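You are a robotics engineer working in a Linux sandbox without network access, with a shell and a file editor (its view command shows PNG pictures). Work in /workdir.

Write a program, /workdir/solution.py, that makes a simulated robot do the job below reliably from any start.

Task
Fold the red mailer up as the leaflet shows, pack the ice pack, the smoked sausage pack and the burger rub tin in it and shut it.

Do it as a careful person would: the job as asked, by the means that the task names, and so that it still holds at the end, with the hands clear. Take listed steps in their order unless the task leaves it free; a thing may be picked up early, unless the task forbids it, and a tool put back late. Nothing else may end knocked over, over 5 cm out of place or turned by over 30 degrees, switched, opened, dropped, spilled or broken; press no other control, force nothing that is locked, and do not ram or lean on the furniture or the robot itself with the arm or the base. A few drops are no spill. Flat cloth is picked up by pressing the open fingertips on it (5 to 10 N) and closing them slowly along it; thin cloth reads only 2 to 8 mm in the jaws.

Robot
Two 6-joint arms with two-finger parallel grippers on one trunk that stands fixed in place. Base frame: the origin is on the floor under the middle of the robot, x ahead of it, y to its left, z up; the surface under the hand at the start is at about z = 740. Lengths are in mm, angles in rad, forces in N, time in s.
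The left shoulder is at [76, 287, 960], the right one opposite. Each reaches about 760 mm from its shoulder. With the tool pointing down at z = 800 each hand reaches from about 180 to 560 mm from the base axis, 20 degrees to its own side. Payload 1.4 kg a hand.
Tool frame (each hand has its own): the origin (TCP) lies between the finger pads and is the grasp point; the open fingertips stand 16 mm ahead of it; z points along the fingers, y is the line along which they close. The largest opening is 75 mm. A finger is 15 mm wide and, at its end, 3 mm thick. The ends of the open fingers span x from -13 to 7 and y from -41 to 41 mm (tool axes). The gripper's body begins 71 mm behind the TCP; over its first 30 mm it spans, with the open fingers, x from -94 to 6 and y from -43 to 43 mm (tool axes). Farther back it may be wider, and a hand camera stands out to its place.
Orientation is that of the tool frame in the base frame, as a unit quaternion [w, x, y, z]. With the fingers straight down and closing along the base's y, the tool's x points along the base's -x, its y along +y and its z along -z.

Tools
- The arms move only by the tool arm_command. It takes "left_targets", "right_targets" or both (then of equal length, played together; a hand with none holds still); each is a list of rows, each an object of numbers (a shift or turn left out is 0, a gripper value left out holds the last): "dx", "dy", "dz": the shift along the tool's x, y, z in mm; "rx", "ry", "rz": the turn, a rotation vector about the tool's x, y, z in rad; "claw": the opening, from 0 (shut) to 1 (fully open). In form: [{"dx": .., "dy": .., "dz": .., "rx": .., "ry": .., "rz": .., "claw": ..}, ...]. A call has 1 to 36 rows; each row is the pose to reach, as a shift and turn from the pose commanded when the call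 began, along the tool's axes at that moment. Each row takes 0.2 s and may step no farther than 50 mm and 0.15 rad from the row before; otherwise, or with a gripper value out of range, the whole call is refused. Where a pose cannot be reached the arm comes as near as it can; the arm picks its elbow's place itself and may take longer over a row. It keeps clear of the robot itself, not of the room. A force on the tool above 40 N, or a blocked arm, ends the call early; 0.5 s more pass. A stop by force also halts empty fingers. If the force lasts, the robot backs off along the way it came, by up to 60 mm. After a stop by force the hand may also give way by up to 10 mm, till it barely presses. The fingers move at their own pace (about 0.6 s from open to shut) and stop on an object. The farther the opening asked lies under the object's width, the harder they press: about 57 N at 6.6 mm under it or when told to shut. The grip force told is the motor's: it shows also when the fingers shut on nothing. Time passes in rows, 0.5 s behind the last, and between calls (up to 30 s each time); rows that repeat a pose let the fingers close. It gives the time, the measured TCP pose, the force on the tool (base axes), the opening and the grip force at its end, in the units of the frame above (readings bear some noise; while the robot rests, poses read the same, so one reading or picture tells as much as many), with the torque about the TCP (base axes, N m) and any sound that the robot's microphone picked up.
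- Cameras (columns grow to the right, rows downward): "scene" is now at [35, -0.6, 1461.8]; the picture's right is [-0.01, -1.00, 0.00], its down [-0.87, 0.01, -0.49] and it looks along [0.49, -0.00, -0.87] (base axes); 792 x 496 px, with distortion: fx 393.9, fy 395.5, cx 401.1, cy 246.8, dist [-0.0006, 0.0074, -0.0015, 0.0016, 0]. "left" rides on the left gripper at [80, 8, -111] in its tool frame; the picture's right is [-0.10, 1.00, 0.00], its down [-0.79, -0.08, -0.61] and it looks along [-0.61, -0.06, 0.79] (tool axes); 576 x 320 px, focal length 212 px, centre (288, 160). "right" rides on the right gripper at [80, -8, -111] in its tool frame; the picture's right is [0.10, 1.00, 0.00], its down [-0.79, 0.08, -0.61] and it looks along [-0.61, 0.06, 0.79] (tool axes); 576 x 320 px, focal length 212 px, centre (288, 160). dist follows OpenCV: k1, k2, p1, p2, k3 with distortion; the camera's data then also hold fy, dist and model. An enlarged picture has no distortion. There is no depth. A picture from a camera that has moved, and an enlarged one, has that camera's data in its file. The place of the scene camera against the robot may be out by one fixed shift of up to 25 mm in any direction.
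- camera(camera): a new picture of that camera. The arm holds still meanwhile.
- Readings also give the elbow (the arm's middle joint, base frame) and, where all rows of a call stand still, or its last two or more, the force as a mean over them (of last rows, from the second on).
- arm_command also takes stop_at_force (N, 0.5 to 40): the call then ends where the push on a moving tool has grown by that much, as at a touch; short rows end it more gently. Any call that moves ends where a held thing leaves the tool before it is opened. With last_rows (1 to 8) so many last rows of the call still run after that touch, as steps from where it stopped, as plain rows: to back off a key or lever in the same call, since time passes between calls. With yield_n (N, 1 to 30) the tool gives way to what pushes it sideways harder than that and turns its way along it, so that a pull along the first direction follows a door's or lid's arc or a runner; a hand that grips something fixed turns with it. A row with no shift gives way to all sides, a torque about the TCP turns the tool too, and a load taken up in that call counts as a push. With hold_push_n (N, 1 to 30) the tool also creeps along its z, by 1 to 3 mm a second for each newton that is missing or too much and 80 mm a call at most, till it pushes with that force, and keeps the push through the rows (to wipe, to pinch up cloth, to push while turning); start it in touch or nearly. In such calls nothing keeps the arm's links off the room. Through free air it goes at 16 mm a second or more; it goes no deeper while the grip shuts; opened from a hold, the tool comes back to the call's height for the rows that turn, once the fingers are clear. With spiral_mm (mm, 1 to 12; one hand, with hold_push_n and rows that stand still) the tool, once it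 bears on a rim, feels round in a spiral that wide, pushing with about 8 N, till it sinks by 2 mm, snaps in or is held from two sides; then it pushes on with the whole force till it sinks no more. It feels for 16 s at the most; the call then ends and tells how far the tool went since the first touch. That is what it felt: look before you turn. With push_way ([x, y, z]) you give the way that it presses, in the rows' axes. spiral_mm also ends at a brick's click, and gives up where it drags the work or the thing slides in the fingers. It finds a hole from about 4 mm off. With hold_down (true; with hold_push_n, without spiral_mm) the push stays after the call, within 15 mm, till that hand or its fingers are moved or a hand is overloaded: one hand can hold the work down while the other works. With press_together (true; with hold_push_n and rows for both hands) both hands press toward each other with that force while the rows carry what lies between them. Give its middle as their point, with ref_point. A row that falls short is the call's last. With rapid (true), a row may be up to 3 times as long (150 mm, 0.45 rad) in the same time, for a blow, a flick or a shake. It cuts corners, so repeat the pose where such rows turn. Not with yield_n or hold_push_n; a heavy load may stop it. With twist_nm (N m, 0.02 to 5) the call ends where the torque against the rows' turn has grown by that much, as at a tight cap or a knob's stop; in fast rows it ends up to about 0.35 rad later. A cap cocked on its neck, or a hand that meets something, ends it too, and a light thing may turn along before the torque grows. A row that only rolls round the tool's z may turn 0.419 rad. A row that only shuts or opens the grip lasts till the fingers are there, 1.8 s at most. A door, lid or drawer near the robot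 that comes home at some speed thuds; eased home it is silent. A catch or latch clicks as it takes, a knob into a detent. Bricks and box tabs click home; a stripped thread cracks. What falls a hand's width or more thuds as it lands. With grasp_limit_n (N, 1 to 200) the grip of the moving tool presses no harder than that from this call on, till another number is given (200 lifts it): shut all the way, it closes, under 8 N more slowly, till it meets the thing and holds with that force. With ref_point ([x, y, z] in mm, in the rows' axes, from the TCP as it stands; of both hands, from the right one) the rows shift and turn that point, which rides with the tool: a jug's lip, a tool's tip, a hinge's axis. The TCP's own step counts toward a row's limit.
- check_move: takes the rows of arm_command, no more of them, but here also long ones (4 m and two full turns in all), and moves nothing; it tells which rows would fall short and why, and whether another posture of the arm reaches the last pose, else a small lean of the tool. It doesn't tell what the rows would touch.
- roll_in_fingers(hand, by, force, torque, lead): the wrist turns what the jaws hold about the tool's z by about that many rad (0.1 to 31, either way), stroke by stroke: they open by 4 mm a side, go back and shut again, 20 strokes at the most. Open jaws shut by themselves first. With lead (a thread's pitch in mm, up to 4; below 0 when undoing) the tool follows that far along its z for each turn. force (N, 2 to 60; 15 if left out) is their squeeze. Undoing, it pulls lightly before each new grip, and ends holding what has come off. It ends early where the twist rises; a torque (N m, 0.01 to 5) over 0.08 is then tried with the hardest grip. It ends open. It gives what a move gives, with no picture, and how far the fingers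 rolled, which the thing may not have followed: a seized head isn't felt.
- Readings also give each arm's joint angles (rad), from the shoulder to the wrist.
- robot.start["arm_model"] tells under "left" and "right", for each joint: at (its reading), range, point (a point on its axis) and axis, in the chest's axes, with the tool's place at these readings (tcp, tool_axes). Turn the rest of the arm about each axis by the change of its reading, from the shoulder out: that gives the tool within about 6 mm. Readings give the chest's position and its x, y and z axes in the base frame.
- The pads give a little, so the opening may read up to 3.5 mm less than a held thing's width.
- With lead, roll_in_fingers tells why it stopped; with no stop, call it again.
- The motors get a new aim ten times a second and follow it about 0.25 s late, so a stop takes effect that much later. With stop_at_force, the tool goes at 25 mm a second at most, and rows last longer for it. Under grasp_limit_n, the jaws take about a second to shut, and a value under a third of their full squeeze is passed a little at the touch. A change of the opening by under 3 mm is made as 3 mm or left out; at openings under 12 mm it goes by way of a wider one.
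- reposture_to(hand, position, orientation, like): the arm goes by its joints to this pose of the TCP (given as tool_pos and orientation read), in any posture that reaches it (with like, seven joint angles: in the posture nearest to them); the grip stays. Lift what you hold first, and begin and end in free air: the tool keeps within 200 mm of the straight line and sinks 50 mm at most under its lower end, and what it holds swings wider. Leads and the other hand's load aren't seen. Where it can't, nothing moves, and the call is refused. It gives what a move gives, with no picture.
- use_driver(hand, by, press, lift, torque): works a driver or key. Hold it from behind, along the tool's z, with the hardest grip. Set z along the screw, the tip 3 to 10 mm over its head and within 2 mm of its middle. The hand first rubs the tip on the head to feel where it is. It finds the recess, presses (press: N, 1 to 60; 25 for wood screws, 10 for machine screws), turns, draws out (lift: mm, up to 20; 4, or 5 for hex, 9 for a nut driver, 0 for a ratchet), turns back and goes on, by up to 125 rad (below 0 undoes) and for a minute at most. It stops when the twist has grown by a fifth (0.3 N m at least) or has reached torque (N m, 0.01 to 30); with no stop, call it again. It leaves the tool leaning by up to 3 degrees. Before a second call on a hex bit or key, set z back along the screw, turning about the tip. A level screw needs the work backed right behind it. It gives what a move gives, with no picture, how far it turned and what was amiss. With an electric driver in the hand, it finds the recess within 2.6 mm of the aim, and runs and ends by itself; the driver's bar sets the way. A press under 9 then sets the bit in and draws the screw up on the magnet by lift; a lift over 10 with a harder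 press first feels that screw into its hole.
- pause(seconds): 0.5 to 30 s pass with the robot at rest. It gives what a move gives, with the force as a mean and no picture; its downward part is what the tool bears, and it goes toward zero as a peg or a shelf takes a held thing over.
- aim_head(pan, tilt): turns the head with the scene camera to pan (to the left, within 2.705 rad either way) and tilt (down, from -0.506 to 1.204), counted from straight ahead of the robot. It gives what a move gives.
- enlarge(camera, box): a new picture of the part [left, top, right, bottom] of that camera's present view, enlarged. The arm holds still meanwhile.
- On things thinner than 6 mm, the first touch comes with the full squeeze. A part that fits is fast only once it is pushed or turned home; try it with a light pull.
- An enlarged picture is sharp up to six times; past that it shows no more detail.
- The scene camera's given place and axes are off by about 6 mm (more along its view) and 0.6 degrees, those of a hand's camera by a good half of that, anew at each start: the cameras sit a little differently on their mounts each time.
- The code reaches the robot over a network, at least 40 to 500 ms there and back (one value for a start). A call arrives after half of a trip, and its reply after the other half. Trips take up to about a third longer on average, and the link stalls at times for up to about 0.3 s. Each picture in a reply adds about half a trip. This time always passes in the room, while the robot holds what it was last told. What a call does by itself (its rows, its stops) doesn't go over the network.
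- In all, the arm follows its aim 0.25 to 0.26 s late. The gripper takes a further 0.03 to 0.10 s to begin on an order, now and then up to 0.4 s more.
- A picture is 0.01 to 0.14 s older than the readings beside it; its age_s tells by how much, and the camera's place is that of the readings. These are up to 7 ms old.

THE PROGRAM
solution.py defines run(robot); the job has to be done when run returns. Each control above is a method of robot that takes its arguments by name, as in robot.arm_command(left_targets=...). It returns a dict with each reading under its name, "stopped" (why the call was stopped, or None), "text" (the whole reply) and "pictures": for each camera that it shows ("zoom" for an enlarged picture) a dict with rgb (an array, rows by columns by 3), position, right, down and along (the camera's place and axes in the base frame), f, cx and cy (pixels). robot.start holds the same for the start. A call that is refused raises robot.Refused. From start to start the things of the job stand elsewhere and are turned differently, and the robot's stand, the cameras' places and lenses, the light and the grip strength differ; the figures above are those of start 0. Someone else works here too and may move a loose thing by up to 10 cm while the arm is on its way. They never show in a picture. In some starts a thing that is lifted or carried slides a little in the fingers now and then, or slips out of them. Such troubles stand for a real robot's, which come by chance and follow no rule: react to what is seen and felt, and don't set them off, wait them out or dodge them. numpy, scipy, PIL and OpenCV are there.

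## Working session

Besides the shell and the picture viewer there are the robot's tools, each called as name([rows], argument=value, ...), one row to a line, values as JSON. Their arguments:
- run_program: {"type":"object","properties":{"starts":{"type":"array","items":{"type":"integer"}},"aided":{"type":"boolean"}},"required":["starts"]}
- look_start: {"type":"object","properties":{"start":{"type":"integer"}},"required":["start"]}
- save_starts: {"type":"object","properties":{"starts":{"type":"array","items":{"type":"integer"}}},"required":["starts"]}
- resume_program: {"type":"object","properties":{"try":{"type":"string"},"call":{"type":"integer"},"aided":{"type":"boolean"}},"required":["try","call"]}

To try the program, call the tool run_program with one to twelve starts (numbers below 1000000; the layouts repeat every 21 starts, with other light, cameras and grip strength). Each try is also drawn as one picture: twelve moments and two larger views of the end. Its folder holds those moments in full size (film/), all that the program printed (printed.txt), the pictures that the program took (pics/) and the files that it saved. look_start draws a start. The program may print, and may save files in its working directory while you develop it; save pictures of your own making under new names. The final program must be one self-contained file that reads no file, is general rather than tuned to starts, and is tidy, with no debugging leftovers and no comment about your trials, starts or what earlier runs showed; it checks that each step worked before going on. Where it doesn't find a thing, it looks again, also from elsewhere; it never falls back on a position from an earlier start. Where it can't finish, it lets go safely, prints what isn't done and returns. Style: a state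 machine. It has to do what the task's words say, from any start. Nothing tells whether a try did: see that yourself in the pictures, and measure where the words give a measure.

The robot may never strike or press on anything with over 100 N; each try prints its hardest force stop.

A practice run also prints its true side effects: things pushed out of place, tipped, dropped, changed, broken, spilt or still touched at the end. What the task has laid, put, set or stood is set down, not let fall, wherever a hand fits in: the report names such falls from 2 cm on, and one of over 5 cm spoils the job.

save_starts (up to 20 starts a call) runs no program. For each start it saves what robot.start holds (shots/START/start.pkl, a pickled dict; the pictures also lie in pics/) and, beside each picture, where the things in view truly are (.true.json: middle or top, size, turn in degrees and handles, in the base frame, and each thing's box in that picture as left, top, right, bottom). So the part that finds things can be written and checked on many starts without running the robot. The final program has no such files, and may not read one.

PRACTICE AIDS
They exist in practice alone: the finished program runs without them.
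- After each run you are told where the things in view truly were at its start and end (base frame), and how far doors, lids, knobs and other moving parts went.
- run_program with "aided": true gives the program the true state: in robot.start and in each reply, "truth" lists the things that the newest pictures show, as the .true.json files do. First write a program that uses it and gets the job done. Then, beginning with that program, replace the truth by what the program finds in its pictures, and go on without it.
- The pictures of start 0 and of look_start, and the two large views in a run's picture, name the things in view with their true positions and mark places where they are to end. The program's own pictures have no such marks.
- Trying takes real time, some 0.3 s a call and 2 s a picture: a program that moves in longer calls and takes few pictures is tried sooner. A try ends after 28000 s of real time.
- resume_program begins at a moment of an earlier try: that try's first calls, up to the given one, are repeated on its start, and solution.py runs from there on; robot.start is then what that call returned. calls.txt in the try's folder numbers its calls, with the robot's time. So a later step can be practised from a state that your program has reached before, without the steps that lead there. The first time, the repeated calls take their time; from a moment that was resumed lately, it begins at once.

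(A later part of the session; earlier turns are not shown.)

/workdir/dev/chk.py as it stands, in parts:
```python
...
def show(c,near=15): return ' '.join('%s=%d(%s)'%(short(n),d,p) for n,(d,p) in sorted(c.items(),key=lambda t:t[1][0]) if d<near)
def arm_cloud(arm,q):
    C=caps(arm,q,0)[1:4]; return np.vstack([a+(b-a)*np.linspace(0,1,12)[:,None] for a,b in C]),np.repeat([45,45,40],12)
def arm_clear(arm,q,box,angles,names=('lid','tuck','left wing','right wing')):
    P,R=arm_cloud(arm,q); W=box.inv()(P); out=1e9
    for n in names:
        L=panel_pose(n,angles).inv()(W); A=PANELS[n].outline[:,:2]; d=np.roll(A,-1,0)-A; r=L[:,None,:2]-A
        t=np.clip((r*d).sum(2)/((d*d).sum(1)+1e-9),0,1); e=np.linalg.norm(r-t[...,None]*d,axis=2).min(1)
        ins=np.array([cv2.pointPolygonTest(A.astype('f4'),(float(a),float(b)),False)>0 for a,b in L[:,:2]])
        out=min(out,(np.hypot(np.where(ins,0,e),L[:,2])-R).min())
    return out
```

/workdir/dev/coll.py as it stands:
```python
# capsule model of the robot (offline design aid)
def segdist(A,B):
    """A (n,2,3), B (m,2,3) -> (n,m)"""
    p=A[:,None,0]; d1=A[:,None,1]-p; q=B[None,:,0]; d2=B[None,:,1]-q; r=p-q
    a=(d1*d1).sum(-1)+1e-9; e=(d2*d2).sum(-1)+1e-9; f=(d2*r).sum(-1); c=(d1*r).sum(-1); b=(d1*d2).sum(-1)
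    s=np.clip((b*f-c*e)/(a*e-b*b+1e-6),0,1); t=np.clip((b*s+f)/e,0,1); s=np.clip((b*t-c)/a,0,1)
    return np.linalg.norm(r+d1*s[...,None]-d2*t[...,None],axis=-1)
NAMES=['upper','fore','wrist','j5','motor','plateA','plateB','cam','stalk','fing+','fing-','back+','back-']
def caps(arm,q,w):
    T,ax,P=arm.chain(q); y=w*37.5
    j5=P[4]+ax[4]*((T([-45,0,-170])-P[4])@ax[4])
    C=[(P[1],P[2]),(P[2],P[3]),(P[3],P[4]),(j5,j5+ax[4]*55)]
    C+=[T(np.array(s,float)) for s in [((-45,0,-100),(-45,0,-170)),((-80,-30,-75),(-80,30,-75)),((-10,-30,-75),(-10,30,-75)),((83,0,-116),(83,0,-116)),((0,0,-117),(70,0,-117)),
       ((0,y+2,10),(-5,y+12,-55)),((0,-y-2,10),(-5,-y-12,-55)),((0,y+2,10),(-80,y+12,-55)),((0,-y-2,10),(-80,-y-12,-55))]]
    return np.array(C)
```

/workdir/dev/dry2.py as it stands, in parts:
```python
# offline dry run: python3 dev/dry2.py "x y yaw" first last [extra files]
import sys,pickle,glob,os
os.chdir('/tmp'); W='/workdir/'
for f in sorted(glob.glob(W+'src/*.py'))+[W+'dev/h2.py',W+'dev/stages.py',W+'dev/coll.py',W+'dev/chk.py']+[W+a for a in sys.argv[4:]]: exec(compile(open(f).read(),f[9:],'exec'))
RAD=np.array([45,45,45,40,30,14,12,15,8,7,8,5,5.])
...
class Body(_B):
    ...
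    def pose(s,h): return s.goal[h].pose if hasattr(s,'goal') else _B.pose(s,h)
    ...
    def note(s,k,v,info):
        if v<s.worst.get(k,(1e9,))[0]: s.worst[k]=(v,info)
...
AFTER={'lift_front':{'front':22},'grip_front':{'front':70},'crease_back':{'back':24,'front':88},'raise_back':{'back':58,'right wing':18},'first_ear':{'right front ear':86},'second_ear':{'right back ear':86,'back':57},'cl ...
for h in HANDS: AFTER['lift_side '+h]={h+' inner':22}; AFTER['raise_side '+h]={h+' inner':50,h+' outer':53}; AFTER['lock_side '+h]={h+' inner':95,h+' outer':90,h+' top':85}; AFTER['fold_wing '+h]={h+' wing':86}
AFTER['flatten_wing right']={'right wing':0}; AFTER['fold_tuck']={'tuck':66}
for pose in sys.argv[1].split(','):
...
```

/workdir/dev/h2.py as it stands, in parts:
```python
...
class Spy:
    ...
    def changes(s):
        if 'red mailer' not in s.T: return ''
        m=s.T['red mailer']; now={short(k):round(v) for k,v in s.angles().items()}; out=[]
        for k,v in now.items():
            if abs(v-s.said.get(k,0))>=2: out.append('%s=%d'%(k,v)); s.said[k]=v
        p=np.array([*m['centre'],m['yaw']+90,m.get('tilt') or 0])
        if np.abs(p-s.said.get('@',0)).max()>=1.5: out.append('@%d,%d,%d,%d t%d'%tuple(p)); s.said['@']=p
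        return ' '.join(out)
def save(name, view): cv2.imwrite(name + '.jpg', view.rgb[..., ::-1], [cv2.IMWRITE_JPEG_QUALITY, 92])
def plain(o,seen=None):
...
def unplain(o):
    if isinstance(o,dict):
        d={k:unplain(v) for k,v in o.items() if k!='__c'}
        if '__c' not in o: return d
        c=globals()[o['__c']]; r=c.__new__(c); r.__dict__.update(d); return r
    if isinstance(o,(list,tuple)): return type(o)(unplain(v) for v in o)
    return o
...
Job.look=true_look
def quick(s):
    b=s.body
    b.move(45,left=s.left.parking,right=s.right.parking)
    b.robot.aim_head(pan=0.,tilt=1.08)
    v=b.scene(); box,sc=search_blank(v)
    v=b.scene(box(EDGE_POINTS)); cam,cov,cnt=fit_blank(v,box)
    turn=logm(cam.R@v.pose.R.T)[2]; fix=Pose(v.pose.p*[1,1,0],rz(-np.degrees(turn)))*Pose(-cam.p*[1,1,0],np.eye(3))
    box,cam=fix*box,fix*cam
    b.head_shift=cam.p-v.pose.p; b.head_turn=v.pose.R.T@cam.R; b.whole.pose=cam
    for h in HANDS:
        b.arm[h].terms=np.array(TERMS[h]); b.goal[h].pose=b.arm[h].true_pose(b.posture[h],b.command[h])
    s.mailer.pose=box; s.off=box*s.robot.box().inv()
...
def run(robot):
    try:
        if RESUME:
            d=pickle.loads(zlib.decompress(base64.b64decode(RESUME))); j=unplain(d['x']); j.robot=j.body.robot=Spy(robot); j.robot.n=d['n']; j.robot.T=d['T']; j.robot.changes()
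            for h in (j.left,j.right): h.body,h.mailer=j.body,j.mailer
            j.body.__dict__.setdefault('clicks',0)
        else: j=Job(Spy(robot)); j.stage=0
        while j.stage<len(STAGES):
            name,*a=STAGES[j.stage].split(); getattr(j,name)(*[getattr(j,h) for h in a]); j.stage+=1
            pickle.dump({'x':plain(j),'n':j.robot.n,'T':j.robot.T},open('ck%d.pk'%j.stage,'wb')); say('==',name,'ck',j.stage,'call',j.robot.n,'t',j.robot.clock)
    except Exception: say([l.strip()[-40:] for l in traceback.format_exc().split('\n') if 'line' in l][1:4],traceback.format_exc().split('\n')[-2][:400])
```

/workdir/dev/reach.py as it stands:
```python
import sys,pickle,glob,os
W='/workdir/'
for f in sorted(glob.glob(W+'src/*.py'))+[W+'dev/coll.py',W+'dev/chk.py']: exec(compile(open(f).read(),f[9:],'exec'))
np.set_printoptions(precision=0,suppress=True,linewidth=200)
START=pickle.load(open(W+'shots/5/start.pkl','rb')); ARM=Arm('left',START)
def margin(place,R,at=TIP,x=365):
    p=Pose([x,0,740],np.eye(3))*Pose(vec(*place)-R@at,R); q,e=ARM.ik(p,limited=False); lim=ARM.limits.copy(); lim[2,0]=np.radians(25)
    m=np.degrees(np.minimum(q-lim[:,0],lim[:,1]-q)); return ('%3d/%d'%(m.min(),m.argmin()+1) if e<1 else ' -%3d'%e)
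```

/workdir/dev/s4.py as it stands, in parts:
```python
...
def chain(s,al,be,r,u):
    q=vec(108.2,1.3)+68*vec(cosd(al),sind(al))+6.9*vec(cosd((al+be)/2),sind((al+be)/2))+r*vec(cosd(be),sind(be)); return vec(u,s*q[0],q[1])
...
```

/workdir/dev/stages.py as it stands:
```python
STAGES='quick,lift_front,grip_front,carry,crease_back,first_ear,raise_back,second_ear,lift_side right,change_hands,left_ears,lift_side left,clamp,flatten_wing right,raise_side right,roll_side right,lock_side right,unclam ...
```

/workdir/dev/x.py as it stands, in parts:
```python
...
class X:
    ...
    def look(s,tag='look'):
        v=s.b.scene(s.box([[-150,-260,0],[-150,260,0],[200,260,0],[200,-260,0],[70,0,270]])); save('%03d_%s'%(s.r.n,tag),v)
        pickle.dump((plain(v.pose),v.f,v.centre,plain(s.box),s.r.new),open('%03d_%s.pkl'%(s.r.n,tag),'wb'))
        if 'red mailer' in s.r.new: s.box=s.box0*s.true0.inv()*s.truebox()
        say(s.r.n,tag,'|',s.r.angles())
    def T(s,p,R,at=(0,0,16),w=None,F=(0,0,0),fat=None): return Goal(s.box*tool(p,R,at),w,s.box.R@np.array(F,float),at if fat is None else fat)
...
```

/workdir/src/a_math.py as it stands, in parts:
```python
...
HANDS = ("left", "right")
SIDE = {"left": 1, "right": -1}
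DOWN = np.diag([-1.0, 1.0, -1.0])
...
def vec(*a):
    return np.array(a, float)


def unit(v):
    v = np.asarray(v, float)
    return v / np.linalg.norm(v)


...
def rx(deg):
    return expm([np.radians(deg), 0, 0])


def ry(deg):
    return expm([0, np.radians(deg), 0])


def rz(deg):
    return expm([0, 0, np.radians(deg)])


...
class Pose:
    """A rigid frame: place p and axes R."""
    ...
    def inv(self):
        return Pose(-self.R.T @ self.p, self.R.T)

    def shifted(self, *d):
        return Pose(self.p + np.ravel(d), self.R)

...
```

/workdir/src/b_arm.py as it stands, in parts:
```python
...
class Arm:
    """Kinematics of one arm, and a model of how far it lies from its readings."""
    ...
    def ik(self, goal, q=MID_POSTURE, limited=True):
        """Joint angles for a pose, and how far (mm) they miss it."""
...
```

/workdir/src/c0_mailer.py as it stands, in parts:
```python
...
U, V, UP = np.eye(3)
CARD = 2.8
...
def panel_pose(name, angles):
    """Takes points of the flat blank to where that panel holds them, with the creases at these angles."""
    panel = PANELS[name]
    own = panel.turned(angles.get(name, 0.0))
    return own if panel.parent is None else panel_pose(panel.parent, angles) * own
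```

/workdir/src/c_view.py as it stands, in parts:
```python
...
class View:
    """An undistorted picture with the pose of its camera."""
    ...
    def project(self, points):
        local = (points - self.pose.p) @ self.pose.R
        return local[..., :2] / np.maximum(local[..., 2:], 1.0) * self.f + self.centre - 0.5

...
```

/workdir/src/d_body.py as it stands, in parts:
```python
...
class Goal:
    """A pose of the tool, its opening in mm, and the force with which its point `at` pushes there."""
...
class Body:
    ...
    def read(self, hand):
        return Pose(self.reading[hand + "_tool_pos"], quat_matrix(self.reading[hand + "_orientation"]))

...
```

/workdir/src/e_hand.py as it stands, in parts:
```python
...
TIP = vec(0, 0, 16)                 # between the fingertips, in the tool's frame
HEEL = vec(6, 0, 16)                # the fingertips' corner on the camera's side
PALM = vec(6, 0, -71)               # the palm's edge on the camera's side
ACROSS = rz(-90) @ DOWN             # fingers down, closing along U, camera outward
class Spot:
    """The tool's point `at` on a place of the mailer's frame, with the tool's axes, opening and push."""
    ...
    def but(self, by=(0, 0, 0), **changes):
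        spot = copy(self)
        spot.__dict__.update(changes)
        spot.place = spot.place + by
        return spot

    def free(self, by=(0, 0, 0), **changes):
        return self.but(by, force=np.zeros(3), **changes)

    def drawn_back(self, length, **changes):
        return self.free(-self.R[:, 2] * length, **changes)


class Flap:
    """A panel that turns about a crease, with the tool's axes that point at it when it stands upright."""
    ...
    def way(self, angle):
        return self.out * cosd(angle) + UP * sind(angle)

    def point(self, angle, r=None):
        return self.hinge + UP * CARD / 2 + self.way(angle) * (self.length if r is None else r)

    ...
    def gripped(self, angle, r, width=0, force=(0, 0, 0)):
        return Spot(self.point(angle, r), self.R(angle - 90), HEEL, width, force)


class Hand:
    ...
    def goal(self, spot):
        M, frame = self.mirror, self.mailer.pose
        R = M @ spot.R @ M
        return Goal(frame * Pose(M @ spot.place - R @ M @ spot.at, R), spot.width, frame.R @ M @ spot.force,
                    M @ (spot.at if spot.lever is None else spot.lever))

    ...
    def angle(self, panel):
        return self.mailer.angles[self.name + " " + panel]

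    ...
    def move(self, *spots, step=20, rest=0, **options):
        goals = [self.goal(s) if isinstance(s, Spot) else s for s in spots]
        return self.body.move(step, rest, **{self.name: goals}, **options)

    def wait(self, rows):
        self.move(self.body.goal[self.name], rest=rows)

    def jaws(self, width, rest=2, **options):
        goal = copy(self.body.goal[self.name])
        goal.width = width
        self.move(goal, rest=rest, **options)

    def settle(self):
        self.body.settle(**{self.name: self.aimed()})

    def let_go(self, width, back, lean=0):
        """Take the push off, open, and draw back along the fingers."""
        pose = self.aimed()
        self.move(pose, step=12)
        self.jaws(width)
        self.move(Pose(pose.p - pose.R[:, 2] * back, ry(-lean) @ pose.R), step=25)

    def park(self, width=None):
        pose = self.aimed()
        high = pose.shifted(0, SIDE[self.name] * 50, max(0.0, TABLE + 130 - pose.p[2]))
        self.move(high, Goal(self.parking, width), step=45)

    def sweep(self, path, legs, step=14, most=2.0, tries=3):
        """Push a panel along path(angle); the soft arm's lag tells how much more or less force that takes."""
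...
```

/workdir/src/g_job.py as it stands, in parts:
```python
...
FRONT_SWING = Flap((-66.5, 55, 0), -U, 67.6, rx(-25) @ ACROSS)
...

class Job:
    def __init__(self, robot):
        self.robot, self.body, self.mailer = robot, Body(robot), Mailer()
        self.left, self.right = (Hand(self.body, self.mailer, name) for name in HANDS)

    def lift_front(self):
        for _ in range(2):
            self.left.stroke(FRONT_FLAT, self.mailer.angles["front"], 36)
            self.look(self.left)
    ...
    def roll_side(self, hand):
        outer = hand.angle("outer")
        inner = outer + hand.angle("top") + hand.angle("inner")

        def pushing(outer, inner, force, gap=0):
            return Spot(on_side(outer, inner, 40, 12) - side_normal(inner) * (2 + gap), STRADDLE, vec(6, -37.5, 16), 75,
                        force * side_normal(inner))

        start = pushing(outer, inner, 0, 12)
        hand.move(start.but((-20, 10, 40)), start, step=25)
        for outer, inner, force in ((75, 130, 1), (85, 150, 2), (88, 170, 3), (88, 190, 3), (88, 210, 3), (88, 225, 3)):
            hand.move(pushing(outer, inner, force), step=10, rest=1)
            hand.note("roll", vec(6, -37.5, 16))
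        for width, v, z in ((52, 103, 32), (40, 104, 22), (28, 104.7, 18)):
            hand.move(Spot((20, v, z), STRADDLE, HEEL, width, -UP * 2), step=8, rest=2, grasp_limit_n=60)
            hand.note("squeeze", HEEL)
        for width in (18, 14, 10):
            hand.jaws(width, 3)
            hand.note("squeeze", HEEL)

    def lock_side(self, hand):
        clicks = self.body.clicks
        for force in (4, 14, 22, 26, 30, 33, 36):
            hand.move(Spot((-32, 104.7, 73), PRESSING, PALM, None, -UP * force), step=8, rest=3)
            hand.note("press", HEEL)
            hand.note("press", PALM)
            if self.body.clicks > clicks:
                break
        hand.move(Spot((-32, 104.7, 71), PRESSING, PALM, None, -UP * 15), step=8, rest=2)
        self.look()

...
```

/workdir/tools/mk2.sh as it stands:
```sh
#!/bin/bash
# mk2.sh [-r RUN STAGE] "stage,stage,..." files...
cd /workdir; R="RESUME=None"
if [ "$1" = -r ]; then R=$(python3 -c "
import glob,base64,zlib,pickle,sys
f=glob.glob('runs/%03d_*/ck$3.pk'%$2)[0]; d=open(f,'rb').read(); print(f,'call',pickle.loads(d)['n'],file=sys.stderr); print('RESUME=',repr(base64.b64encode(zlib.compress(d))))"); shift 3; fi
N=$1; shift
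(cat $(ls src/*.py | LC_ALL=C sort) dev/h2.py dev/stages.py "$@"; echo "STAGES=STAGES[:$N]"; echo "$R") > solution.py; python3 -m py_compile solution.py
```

```bash
cd /workdir && python3 - <<'E'
p='src/g_job.py'; s=open(p).read()
s=s.replace('''        for width in (18, 14, 10):
            hand.jaws(width, 3)
''','''        for width in (18, 14, 10.5):
            hand.jaws(width, 3, grasp_limit_n=20)
''')
s=s.replace('''            hand.note("press", HEEL)
            hand.note("press", PALM)
''','''            hand.note("press", PALM)
''')
s=s.replace('''class Job:''','''class Item:
    """A thing to pack: its size, and the pose of the middle of its underside, with x along it."""

    def __init__(self, name, length, width):
        self.name, self.length, self.width, self.height = name, length, width, 18.0
        self.pose = None


class Job:''')
s=s.replace('''for name in HANDS)

    def lift_front''','''for name in HANDS)
        self.items = make_items()

    def lift_front''')
s=s.replace('''class Job:''','''def make_items():
    return [Item("ice pack", 115, 55), Item("smoked sausage pack", 145, 45), Item("burger rub tin", 85, 54)]


class Job:''')
s+='''
    def leave_sides(self):
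        for hand in (self.left, self.right):
            hand.let_go(40, 75)
            hand.park(75)
        self.look()

    def pack(self):
        for layer, item in enumerate(self.items):
            self.look_for(item)
            hand = self.left if item.pose.p[1] > self.mailer.pose.p[1] else self.right
            arm = self.body.arm[hand.name]
            if item.pose.R[:, 0] @ (item.pose.p - arm.base) < 0:
                item.pose = item.pose * Pose(np.zeros(3), rz(180))
            R = ry(-22) @ DOWN
            grip = Pose(vec(0, 0, 6) - R @ TIP, R)
            pick = item.pose * grip
            hand.move(Goal(pick.shifted(0, 0, 110), 75), pick.shifted(0, 0, 35), step=45)
            hand.settle()
            hand.move(pick, step=10)
            hand.jaws(0, 6, grasp_limit_n=15)
            hand.note("picked")
            place = self.mailer.pose * Pose([-2, 0, CARD + 18 * layer], rz(-90 * SIDE[hand.name])) * grip
            over = place.shifted(0, 0, 90 - CARD - 18 * layer)
            beside = over.shifted(self.mailer.pose.R @ vec(-25, 250 * SIDE[hand.name], 0))
            hand.move(pick.shifted(0, 0, 30), pick.shifted(0, 0, 88), step=20)
            hand.note("lifted")
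            hand.move(beside, over, step=25)
            hand.settle()
            hand.move(place.shifted(0, 0, 12), step=15)
            hand.move(place, Goal(place, force=-UP * 2), step=6, rest=1)
            hand.note("placed")
            hand.jaws(item.width + 9)
            hand.move(place.shifted(0, 0, 25), over.shifted(0, 0, 15), beside.shifted(0, 0, 30), step=25)
            hand.park(75)
            self.look()

    def tuck(self):
        crease = panel_pose("lid", self.mailer.angles)([264.2, 35, CARD / 2]) - UP * CARD / 2
        return Flap(crease, U, 61.5, rx(-38) @ ACROSS)

    def crease_tuck(self):
        hand, tuck, angles = self.right, self.tuck(), self.mailer.angles
        slope = angles["back"] + angles["lid"] + angles["tuck"]
        hold = tuck.gripped(slope + 6, 38, 60)
        hand.move(hold.drawn_back(70).but(V * 60), hold.drawn_back(45), step=40)
        hand.move(hold, step=15)
        hand.jaws(0, 6, grasp_limit_n=40)
        hand.note("tuck held")
        hand.move(*[tuck.gripped(a, 38, 0, U * (a - 90) / 40) for a in (110, 130, 150, 165)], step=12, rest=15)
        hand.note("tuck bent")
        hand.move(tuck.gripped(150, 38, 0, U), tuck.gripped(132, 38), step=12)
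        hand.let_go(40, 50)
        self.look()

    def pinch_tuck(self):
        hand, tuck, angles = self.right, self.tuck(), self.mailer.angles

        def pressing(fold, width, force, gap=0):
            place = tuck.point(90 + fold, 48) - tuck.way(180 + fold) * (1.4 + gap)
            return Spot(place, tuck.R(4), HEEL - V * width / 2, width, force * unit(vec(66.5, place[1], 70) - place))

        def pinching(width, force):
            return Spot(tuck.point(270, 44) + U * 1.4, tuck.R(0), HEEL + V * width / 2, width, -UP * force)

        fold = angles["back"] + angles["lid"] + angles["tuck"] - 90
        start = pressing(fold, 72, 0, 10)
        hand.move(start.but(UP * 25), start, step=25)
        for fold, width, force in ((60, 72, 3), (75, 72, 5), (90, 72, 6), (105, 70, 6.5), (120, 58, 7), (135, 42, 7)):
            hand.move(pressing(fold, width, force), step=10, grasp_limit_n=30)
            hand.note("tuck")
        for width, force in ((30, 4), (22, 3), (14, 2)):
            hand.move(pinching(width, force), step=6, rest=3)
            hand.note("pinch")
        hand.wait(15)
        hand.note("pinched")
        hand.move(pinching(30, 3), pressing(135, 45, 3), pressing(120, 60, 1.5), pressing(100, 72, 0), step=10)
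        hand.move(pressing(80, 72, 0).but(UP * 25), step=20)
        hand.park(0)
        self.look()

    def hold_front(self, hand):
        hold = FRONT_SWING.gripped(90, 44, 30)
        hand.move(hold.drawn_back(70).but(V * 130), hold.drawn_back(45), step=40)
        hand.move(hold, step=15)
        hand.jaws(0, 4, grasp_limit_n=200)
        hand.move(FRONT_SWING.gripped(90, 44, 0, -UP * 16), step=10)
        hand.note("holds")

    def release(self, hand):
        hand.let_go(24, 60)
        hand.park(0)

    def fold_wing(self, hand):
        hinge = panel_pose("lid", self.mailer.angles)([180, 97.5, CARD / 2])

        def spot(angle, gap=0):
            turn = rz(angle)
            return Spot(hinge + turn @ vec(3 + gap, 36, 0), rz(10 + 0.32 * angle) @ rx(-62) @ DOWN, HEEL, 0,
                        -(0.6 + angle / 36) * turn @ U)

        start = spot(hand.angle("wing"), 16).free()
        hand.move(start.but((-30, 130, 60)), start.but((0, 60, 20)), start, step=40)
        hand.sweep(spot, [[15, 30, 50, 70, 90], [115, 140, 160]], 12)
        hand.wait(15)
        hand.note("wing")
        clear = spot(80, 10).free()
        hand.move(spot(125).but(force=spot(125).force / 2), spot(100).free(), clear, clear.but((-10, 90, 30)), step=20)
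        self.look()

    def shut(self):
        pusher, guide, back = self.right, self.left, self.mailer.angles["back"]

        def on_lid(lid, force, gap=0):
            frame = panel_pose("lid", {"back": back, "lid": lid})
            return Spot(frame([245, 45, -gap]), rz(np.interp(lid, (0, 40), (-5, 0))) @ rx(-50) @ DOWN, HEEL, 0,
                        force * frame.R @ UP)

        def on_tuck(lid, fold, force, gap=0):
            frame = panel_pose("tuck", {"back": back, "lid": lid, "tuck": fold})
            return Spot(frame([296, 45, -gap]), ry(-22) @ rx(-25) @ ACROSS, TIP + V * 3, 0, force * frame.R @ UP)

        start = on_lid(self.mailer.angles["lid"], 0, 22)
        pusher.move(start.but((0, 150, 30)), start, step=35)
        for lid in (10, 20, 30, 40, 50, 148 - back):
            pusher.move(on_lid(lid, lid / 40), step=10, rest=1)
            pusher.note("lid")
        self.look()
        start = on_tuck(148 - back, self.mailer.angles["tuck"], 0, 14)
        guide.move(start.but((-20, 120, 60)), start, step=35)
        guide.move(on_tuck(148 - back, 108, 1.5), step=6, rest=2)
        guide.note("guide")
        for lid in (153, 158, 163):
            self.body.move(6, 1, **{pusher.name: pusher.goal(on_lid(lid - back, 2)),
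                                    guide.name: guide.goal(on_tuck(lid - back, 108, 1.5).but(UP * (lid - 148)))})
            guide.note("guide")
        guide.move(start.but((-10, 0, 10)), start.but((-20, 120, 60)), step=25)
        for lid, force in ((170, 3), (176, 3), (180, 5), (180, 10), (180, 18)):
            pusher.move(on_lid(lid - back, force), step=6, rest=2)
            pusher.note("lid")
        pusher.move(on_lid(180 - back, 0), on_lid(180 - back, 0, 25), step=8, rest=3)
        pusher.note("off")
        pusher.park()
        guide.park()
        self.robot.pause(seconds=10)
        self.look()
'''
open(p,'w').write(s)
p='dev/h2.py'; s=open(p).read()
s=s.replace("def quick(s):","""def true_item(s,item):
    t=s.robot.T[item.name]; item.pose=s.off*Pose([*t['centre'][:2],t['foot_top_z'][0]],rz(t['yaw']))
Job.look_for=true_item
def quick(s):""")
s=s.replace("j.body.__dict__.setdefault('clicks',0)","j.body.__dict__.setdefault('clicks',0); j.__dict__.setdefault('items',make_items())")
s=s.replace("""        return ' '.join(out)
def save""","""        for k in ('ice pack','smoked sausage pack','burger rub tin'):
            if k in s.T:
                t=s.T[k]; p=np.array([*t['centre'],t['yaw'],t.get('tilt') or 0])
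                if np.abs(p-s.said.get(k,0)).max()>=2.5: out.append(k[:3]+'@%d,%d,%d,%d t%d'%tuple(p)); s.said[k]=p
        return ' '.join(out)
def save""")
open(p,'w').write(s)
p='dev/stages.py'; s=open(p).read()
s=s.replace("lock_side left'","lock_side left,leave_sides,pack,crease_tuck,pinch_tuck,hold_front left,fold_wing right,release left,hold_front right,fold_wing left,release right,shut'")
open(p,'w').write(s)
p='dev/dry2.py'; s=open(p).read()
s=s.replace("AFTER['fold_tuck']={'tuck':66}","""AFTER['crease_tuck']={'tuck':44}; AFTER['pinch_tuck']={'tuck':96}
IT={'ice pack':(523,-243,84),'smoked sausage pack':(309,390,0),'burger rub tin':(394,-354,-58)}
Job.look_for=lambda s,i: setattr(i,'pose',Pose([*IT[i.name][:2],740],rz(IT[i.name][2])))""").replace("{h+' wing':86}","{h+' wing':93}")
open(p,'w').write(s)
E
WATCH=wing,lid,tuck,'right inner','left inner' python3 dev/dry2.py "388 20 3" 21 32
```

```text
box 388 20 3
   look joint=-10(l4)!!
21 leave_sides 24
   r picked joint=10(r4)
   r placed armlid=-4(r)!!
   look joint=8(r4) armlid=-4(r)!! lid=11(rfin-) tuck=11(rfin-)
   l picked joint=16(l4) body=2(lcam)!!
   l lifted body=2(lcam)!!
   l placed armlid=-10(l)!!
   look joint=8(l4) armlid=-10(l)!!
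   r picked joint=12(r4)
   r placed armlid=-4(r)!!
   look joint=8(r4) armlid=-4(r)!! lid=11(rfin-) tuck=11(rfin-)
22 pack 275
   r tuck held joint=6(r4) tuck=-16(rfin-)!!
   r tuck bent tuck=2(rfin-)
   look tuck=6(rtip-)
23 crease_tuck 64
   r tuck joint=12(r4) tuck=-9(rfin+)!!
   r tuck tuck=1(rfin+)
   r tuck tuck=5(rfin+)
   r tuck tuck=5(rplate)
   r tuck tuck=-5(rplate)!!
   r tuck lid=3(rfin-) tuck=-15(rplate)!!
   r pinch lid=-36(rfin-)!! tuck=-22(rfin+)!!
   r pinch lid=-36(rfin-)!! tuck=-30(rfin+)!!
   r pinch lid=-36(rfin-)!! tuck=-30(rfin+)!!
   r pinched lid=-36(rfin-)!! tuck=-30(rfin+)!!
   look joint=8(r4) lid=-36(rfin-)!! tuck=-22(rfin+)!!
24 pinch_tuck 74
   l holds joint=10(l4) armlid=4(l)
25 hold_front left 27
   r sweep 90 lag -0.0 f 3.1 joint=3(r4)!! Rwing=-12(rfin+)!!
   r sweep 160 lag 0.0 f 5.0 lid=6(rtip+) Rwing=11(rfin+) tuck=3(rplate)
   r wing lid=6(rtip+) tuck=3(rplate) Rwing=11(rfin+)
26 fold_wing right 58
   end joint=8(l4) armlid=6(l)
27 release left 23
   r holds armlid=8(r)
28 hold_front right 34
   l sweep 90 lag -0.0 f 3.1 joint=3(l4)!! Lwing=-12(lfin-)!!
   l sweep 160 lag 0.0 f 5.0 lid=6(ltip-) Lwing=11(lfin-) tuck=3(lplate)
   l wing lid=6(ltip-) tuck=3(lplate) Lwing=11(lfin-)
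29 fold_wing left 59
   end joint=8(r4) armlid=8(r)
30 release right 24
  FAIL shut the right arm is too short ['File "src/g_job.py", line 388, in shut', 'File "src/e_hand.py", line 86, in move']
```

```bash
cd /workdir && sed -n 386,389p src/g_job.py; cat dev/coll.py; cat > /tmp/r1.py <<'E'
exec(open('/workdir/dev/reach.py').read())
def AA(**k):
    A=dict(front=90,back=90,**k)
    for h in HANDS: A.update({h+' outer':90,h+' top':85,h+' inner':95,h+' front ear':90,h+' back ear':90})
    return A
for y in (-20,20):
 for lean in (15,22,35,45):
  out=[]
  for z in (9,45,96):
    R=rx(-lean)@ACROSS; box=Pose([388,y,740],np.eye(3)); p=Pose(vec(-4,0,z)-R@TIP,R); q,e=ARM.ik(box*p)
    out.append('%d %s %s'%(arm_clear(ARM,q,box,AA()),margin((-4,y,z),R,TIP,388),show({k:v for k,v in clear(p,62,AA()).items() if k!='table'},12)))
  print(y,lean,out)
E
python3 /tmp/r1.py
```

```text
        start = on_lid(self.mailer.angles["lid"], 0, 22)
        pusher.move(start.but((0, 150, 30)), start, step=35)
        for lid in (10, 20, 30, 40, 50, 148 - back):
# capsule model of the robot (offline design aid)
def segdist(A,B):
    """A (n,2,3), B (m,2,3) -> (n,m)"""
    p=A[:,None,0]; d1=A[:,None,1]-p; q=B[None,:,0]; d2=B[None,:,1]-q; r=p-q
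    a=(d1*d1).sum(-1)+1e-9; e=(d2*d2).sum(-1)+1e-9; f=(d2*r).sum(-1); c=(d1*r).sum(-1); b=(d1*d2).sum(-1)
    s=np.clip((b*f-c*e)/(a*e-b*b+1e-6),0,1); t=np.clip((b*s+f)/e,0,1); s=np.clip((b*t-c)/a,0,1)
    return np.linalg.norm(r+d1*s[...,None]-d2*t[...,None],axis=-1)
NAMES=['upper','fore','wrist','j5','motor','plateA','plateB','cam','stalk','fing+','fing-','back+','back-']
def caps(arm,q,w):
    T,ax,P=arm.chain(q); y=w*37.5
    j5=P[4]+ax[4]*((T([-45,0,-170])-P[4])@ax[4])
    C=[(P[1],P[2]),(P[2],P[3]),(P[3],P[4]),(j5,j5+ax[4]*55)]
    C+=[T(np.array(s,float)) for s in [((-45,0,-100),(-45,0,-170)),((-80,-30,-75),(-80,30,-75)),((-10,-30,-75),(-10,30,-75)),((83,0,-116),(83,0,-116)),((0,0,-117),(70,0,-117)),
       ((0,y+2,10),(-5,y+12,-55)),((0,-y-2,10),(-5,-y-12,-55)),((0,y+2,10),(-80,y+12,-55)),((0,-y-2,10),(-80,-y-12,-55))]]
    return np.array(C)
-20 15 ['-7  51/4 front=8(fin-)', '-7  45/4 ', '6  36/4 ']
-20 22 ['-8  60/4 front=7(fin-)', '-8  54/4 ', '7  45/4 ']
-20 35 ['-8  61/5 front=6(fin-)', '-8  61/5 ', '4  60/4 ']
-20 45 ['-8  52/5 Ltop=5(cam) Louter=5(cam) front=6(fin-) Linner=10(cam)', '-8  52/5 ', '0  52/5 ']
20 15 ['-9  55/4 front=8(fin-)', '-9  49/4 ', '4  39/4 ']
20 22 ['-10  63/4 front=7(fin-)', '-10  56/4 ', '5  47/4 ']
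20 35 ['-11  59/5 front=6(fin-)', '-11  59/5 ', '1  59/5 ']
20 45 ['-11  49/5 Ltop=5(cam) Louter=5(cam) front=6(fin-) Linner=10(cam)', '-11  49/5 ', '-5  49/5 ']
```

```bash
cd /workdir && cat > dev/off2.py <<'E'
import sys,pickle,glob,os
W='/workdir/'; _cwd=os.getcwd(); os.chdir('/tmp')
for f in sorted(glob.glob(W+'src/*.py'))+[W+'dev/h2.py',W+'dev/coll.py',W+'dev/chk.py']: exec(compile(open(f).read(),f[9:],'exec'))
os.chdir(_cwd)
START=pickle.load(open(W+'shots/5/start.pkl','rb')); ARMS={h:Arm(h,START) for h in HANDS}
def load(f):
    d=unplain(pickle.load(open(f[:-4]+'.pkl','rb'))); v=View(cv2.imread(f[:-4]+'.jpg')[...,::-1].copy(),d[1],d[2],d[0])
    return v,d[3],d[4],d[6]
def line(im,v,P,c,closed=False): cv2.polylines(im,[np.round(v.project(np.asarray(P,float))*8).astype('i4')],closed,c,1,cv2.LINE_AA,3)
E
cat > /tmp/r2.py <<'E'
exec(open('/workdir/dev/off2.py').read())
ims=[]
for f in ('180','288'):
    v,box,ang,hands=load(W+'runs/047_start5/%s_scene.jpg'%f); im=np.clip(v.rgb.astype(float)**0.6*11,0,255).astype('u1')
    for h,(p,w) in hands.items():
        a=ARMS[h]; q,e=a.ik(p); T,ax,P=a.chain(q); j5=P[4]+ax[4]*((T([-45,0,-170])-P[4])@ax[4])
        print(f,h,e,T.inv()(j5),T.inv()(P[4]),T.inv()(P[3]),ax[4])
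        e1=unit(np.cross(ax[4],UP)); e2=np.cross(ax[4],e1); t=np.linspace(0,6.283,30)[:,None]
        for s,c in ((30,(0,255,0)),(60,(255,255,0)),(90,(0,255,255))): line(im,v,j5+ax[4]*s+30*(e1*np.cos(t)+e2*np.sin(t)),c)
    ims.append(im[:420,130:])
cv2.imwrite('/tmp/a.png',np.hstack(ims)[...,::-1])
E
python3 /tmp/r2.py
```

```text
180 left 1.6902284782266984e-05 [ -44.3    0.5 -166.3] [ -67.    32.1 -166.3] [ -86.   -30.  -219.3] [ 1.   0.1 -0.1]
180 right 0.016055095088883697 [ -44.6   -0.4 -166.4] [ -71.5  -28.4 -166.4] [ -61.    16.3 -236.6] [-0.7 -0.6 -0.3]
288 left 0.0004702642932732228 [ -44.8   -0.4 -166.3] [ -78.2  -19.6 -166.3] [ -59.2   26.5 -233.7] [ 0.7 -0.5  0.6]
288 right 0.0005067087378971342 [ -44.8    0.4 -166.4] [ -78.7   18.8 -166.4] [ -64.4  -37.5 -226.8] [-0.6 -0.7 -0.4]
```

View /tmp/a.png

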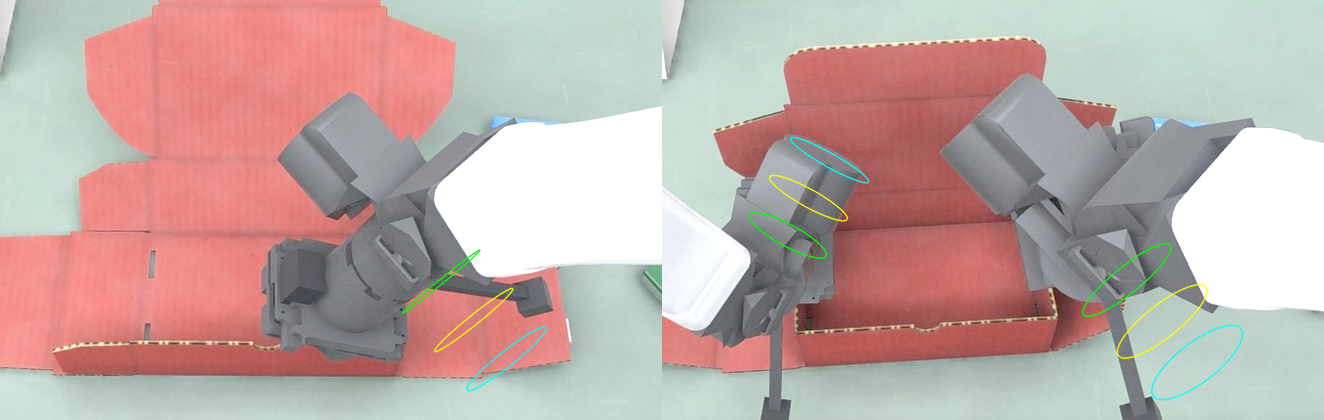

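```bash
cd /workdir && python3 - <<'E'
p='dev/coll.py'; s=open(p).read()
s=s.replace("(j5,j5+ax[4]*55)","(j5,j5+ax[4]*SIDE[arm.name]*60)"); open(p,'w').write(s)
p='dev/chk.py'; s=open(p).read()
i=s.index('def arm_cloud'); j=s.index('def arm_clear')
s=s[:i]+'''def arm_cloud(arm,q):
    C=caps(arm,q,0); a=unit(C[3,1]-C[3,0]); e1=unit(np.cross(a,[.01,.02,1])); e2=np.cross(a,e1); t=np.linspace(0,6.283,16)[:,None]
    B=np.vstack([C[3,0]+a*s_+29*(e1*np.cos(t)+e2*np.sin(t)) for s_ in np.arange(30,91,6.)])
    P=np.vstack([a+(b-a)*np.linspace(0,1,12)[:,None] for a,b in C[1:3]])
    return np.vstack([P,B]),np.r_[np.repeat([42,42],12),np.full(len(B),3)]
'''+s[j:]
s=s.replace("        out=min(out,(np.hypot(np.where(ins,0,e),L[:,2])-R).min())","        out=min(out,(np.hypot(np.where(ins,0,e),L[:,2])-R).min())\n        if (ins&(R==3)&(np.abs(L[:,2])<4)).any(): out=min(out,L[ins&(R==3),2].min()-3,-3) if L[ins&(R==3),2].mean()>0 else min(out,-L[ins&(R==3),2].max()-3)")
open(p,'w').write(s)
E
cat > /tmp/r1.py <<'E'
exec(open('/workdir/dev/reach.py').read())
def AA(**k):
    A=dict(front=90,back=90,**k)
    for h in HANDS: A.update({h+' outer':90,h+' top':85,h+' inner':95,h+' front ear':90,h+' back ear':90})
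    return A
box=Pose([388,0,740],np.eye(3))
for u,psi,tilt in ((-4,0,0),(0,0,8),(-4,10,0),(-4,20,0),(-4,10,5),(0,30,0),(4,90,0)):
 for lean in (22,35,48):
  out=[]
  for z in (9,27,45,96):
    R=rz(psi)@ry(-tilt)@rx(-lean)@ACROSS; p=Pose(vec(u,0,z)-R@TIP,R); q,e=ARM.ik(box*p)
    out.append('%d %s'%(arm_clear(ARM,q,box,AA()),show({k:v for k,v in clear(p,53,AA()).items() if k!='table'},9)))
  print(u,psi,tilt,lean,margin((u,0,z),R,TIP,388),out)
E
python3 /tmp/r1.py
```

```text
-4 0 0 22  46/4 ['-17 ', '-17 ', '-17 ', '10 ']
-4 0 0 35  60/5 ['-18 ', '-18 ', '-18 ', '6 ']
-4 0 0 48  48/5 ['-17 Louter=3(cam) Ltop=3(cam)', '-17 ', '-17 ', '0 ']
0 0 8 22  56/4 ['7 front=5(fin-)', '7 ', '7 ', '28 ']
0 0 8 35  65/5 ['5 front=5(fin-)', '5 ', '5 ', '27 ']
0 0 8 48  52/5 ['3 Louter=2(cam) Ltop=2(cam) front=5(fin-) Linner=7(cam)', '3 front=8(fin-)', '3 ', '17 ']
-4 10 0 22  50/4 ['-12 front=6(fin-) lid=8(fin+)', '-12 lid=8(fin+)', '-12 lid=8(fin+)', '16 lid=8(fin+) tuck=8(fin+)']
-4 10 0 35  64/5 ['-4 front=3(fin-) Louter=7(cam) Ltop=8(cam)', '-4 ', '-4 ', '20 ']
-4 10 0 48  54/5 ['4 front=-14(fin-) Ltop=2(cam) Louter=2(cam) Linner=6(cam) LFear=6(cam)', '4 front=1(fin-)', '4 ', '21 ']
-4 20 0 22  53/4 ['-6 lid=-44(fin+) front=3(fin-)', '-6 lid=-58(fin+)', '-6 lid=-54(fin+)', '21 lid=-3(fin+) tuck=-2(fin+)']
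-4 20 0 35  64/3 ['9 front=-9(fin-) Louter=-1(cam) LFear=1(cam) Ltop=2(cam) Linner=5(cam)', '9 front=5(fin-)', '9 ', '32 ']
-4 20 0 48  50/3 ['27 front=-24(fin-) Louter=-6(cam) Ltop=-2(cam) LFear=0(cam) Linner=2(cam)', '27 front=-6(fin-) Louter=7(cam) Ltop=7(cam)', '27 Louter=8(cam) front=8(fin-) Ltop=8(cam)', '41 ']
-4 10 5 22  55/4 ['5 front=0(fin-)', '5 front=8(fin-)', '5 ', '28 ']
-4 10 5 35  63/3 ['13 front=-11(fin-) Louter=6(cam) Ltop=8(cam)', '13 front=3(fin-)', '13 ', '34 ']
-4 10 5 48  51/3 ['20 front=-24(fin-) Ltop=1(cam) Louter=2(cam) Linner=4(cam) LFear=5(cam)', '20 front=-6(fin-)', '20 front=7(fin-)', '34 ']
0 30 0 22  54/4 ['-5 lid=-58(plate)', '-5 lid=-63(plate)', '-5 lid=-64(fin+)', '22 lid=-18(fin+) tuck=-15(plate)']
0 30 0 35  63/3 ['18 front=-5(fin-) Louter=-3(cam) LFear=-1(cam) Ltop=1(cam) Linner=2(cam) lid=2(fin+)', '18 lid=2(fin+) front=6(fin-) Louter=8(cam) Ltop=8(cam)', '18 lid=2(fin+)', '40 tuck=2(fin+) lid=5(fin+)']
0 30 0 48  47/3 ['43 front=-20(fin-) Louter=-6(cam) Ltop=-2(cam) LFear=0(cam) Linner=2(cam)', '43 front=-6(fin-) Louter=3(cam) Ltop=6(cam) LFear=6(cam) Linner=8(cam)', '43 Louter=4(cam) Ltop=5(cam) front=7(cam) LFear=8(cam)', '57 ']
4 90 0 22  47/4 ['5 lid=-44(fin+)', '5 lid=-62(fin+)', '5 lid=-58(fin+)', '23 lid=-7(fin+) tuck=-2(fin+)']
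4 90 0 35  62/5 ['52 ', '52 ', '52 ', '61 ']
4 90 0 48  51/5 ['96 front=-4(plate)', '96 front=8(plate)', '96 ', '100 ']
```

```bash
cd /workdir && python3 - <<'E'
p='src/g_job.py'; s=open(p).read()
a=s.index("            place = self.mailer.pose * Pose([-2, 0"); b=s.index("            hand.park(75)\n            self.look()\n\n    def tuck")
s=s[:a]+'''
            def held(u, v, z, tilt):
                return self.mailer.pose * Pose([u, v * SIDE[hand.name], z], ry(-tilt) @ rz(-90 * SIDE[hand.name])) * grip

            floor = CARD + 18 * layer
            place = held(3, 0, floor + 4, 9)
            way = [held(-20, 250, 95, 15), held(0, 0, 95, 20), held(4, 0, floor + 25, 12)]
            hand.move(pick.shifted(0, 0, 30), pick.shifted(0, 0, 88), step=20)
            hand.note("lifted")
            hand.move(*way[:2], step=25)
            hand.move(way[2], step=15)
            hand.settle()
            hand.move(place, Goal(place, force=-UP * 2), step=6, rest=1)
            hand.note("placed")
            hand.jaws(item.width + 8)
            hand.move(*way[::-1], step=25)
'''+s[b:]
s=s.replace("R = ry(-22) @ DOWN\n            grip = Pose(vec(0, 0, 6)","R = ry(-26) @ DOWN\n            grip = Pose(vec(0, 0, 6.5)")
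s=s.replace("frame([245, 45, -gap]), rz(np.interp(lid, (0, 40), (-5, 0))) @ rx(-50) @ DOWN","frame([235, 55, -gap]), rx(-50) @ DOWN")
s=s.replace("pusher.move(start.but((0, 150, 30)), start, step=35)","pusher.move(start.but((-15, 100, 0), R=rz(20) @ start.R), start.but(V * 55), start, step=35)")
s=s.replace("hand.move(start.but((-30, 130, 60)), start.but((0, 60, 20)), start, step=40)","hand.move(start.but((-30, 130, 30), R=rz(20) @ start.R), start.but((0, 50, 10)), start, step=40)")
s=s.replace("hand.move(hold.drawn_back(70).but(V * 60), hold.drawn_back(45), step=40)","hand.move(hold.drawn_back(45).but(V * 90, R=tuck.R(15)), hold.drawn_back(40), step=40)")
s=s.replace("            hand.let_go(40, 75)\n","            hand.let_go(40, 75, -12)\n")
open(p,'w').write(s)
E
WATCH=wing,lid,'right inner','left inner' python3 dev/dry2.py "388 20 3" 21 32 | grep -v -e pinch -e "r tuck"; tools/mk2.sh -r 47 15 32
```

```text
box 388 20 3
   look joint=-18(l4)!!
21 leave_sides 24
   r picked joint=10(r4)
   r placed armlid=7(r)
   look joint=8(r4) armlid=8(r)
   l picked joint=16(l4) body=-3(lcam)!!
   l lifted body=-3(lcam)!!
   l placed armlid=9(l)
   look joint=8(l4) armlid=10(l)
   r picked joint=12(r4)
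   r placed armlid=7(r)
   look joint=8(r4) armlid=8(r)
22 pack 279
23 crease_tuck 65
   look joint=8(r4) lid=-36(rfin-)!!
   l holds joint=10(l4) armlid=-1(l)!!
25 hold_front left 27
   r sweep 90 lag -0.0 f 3.1 joint=7(r4) Rwing=-12(rfin+)!!
   r sweep 160 lag 0.0 f 5.0 lid=6(rtip+) Rwing=11(rfin+)
   r wing lid=6(rtip+) Rwing=11(rfin+)
26 fold_wing right 60
   end joint=8(l4) armlid=1(l)
27 release left 23
   r holds armlid=-1(r)!!
28 hold_front right 34
   l sweep 90 lag -0.0 f 3.1 joint=7(l4) Lwing=-12(lfin-)!!
   l sweep 160 lag 0.0 f 5.0 lid=6(ltip-) Lwing=11(lfin-)
   l wing lid=6(ltip-) Lwing=11(lfin-)
29 fold_wing left 60
   end joint=8(r4) armlid=0(r)!!
30 release right 24
   r lid joint=7(r4) lid=-27(rfin-)!! Rwing=-3(rfin-)!!
   r lid lid=-28(rfin-)!! Rwing=-6(rfin-)!!
   r lid lid=-19(rfin+)!! Rwing=-11(rfin-)!!
   r lid lid=-12(rfin+)!! Rwing=-18(rfin-)!!
   r lid lid=-10(rfin+)!! Rwing=-27(rfin-)!!
   r lid lid=-9(rfin+)!! Rwing=-29(rfin-)!!
   l guide lid=-9(rfin+)!! Rwing=-28(rfin+)!!
   l guide lid=-8(rplate)!! Rwing=-28(rfin+)!!
   l guide lid=-11(rplate)!! Rwing=-28(rfin+)!!
   r lid lid=-11(rplate)!! Rwing=-29(rfin+)!!
   r lid lid=-11(rplate)!! Rwing=-28(rfin+)!!
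   r lid lid=-11(rplate)!! Rwing=-29(rfin+)!!
   r lid lid=-11(rplate)!! Rwing=-29(rfin+)!!
   r lid lid=-11(rplate)!! Rwing=-29(rfin+)!!
   r off lid=-11(rplate)!! Rwing=-29(rfin+)!!
   look joint=7(r4) lid=11(rplate) Rwing=2(rfin+)
31 shut 141runs/047_start5/ck15.pk call 288
```

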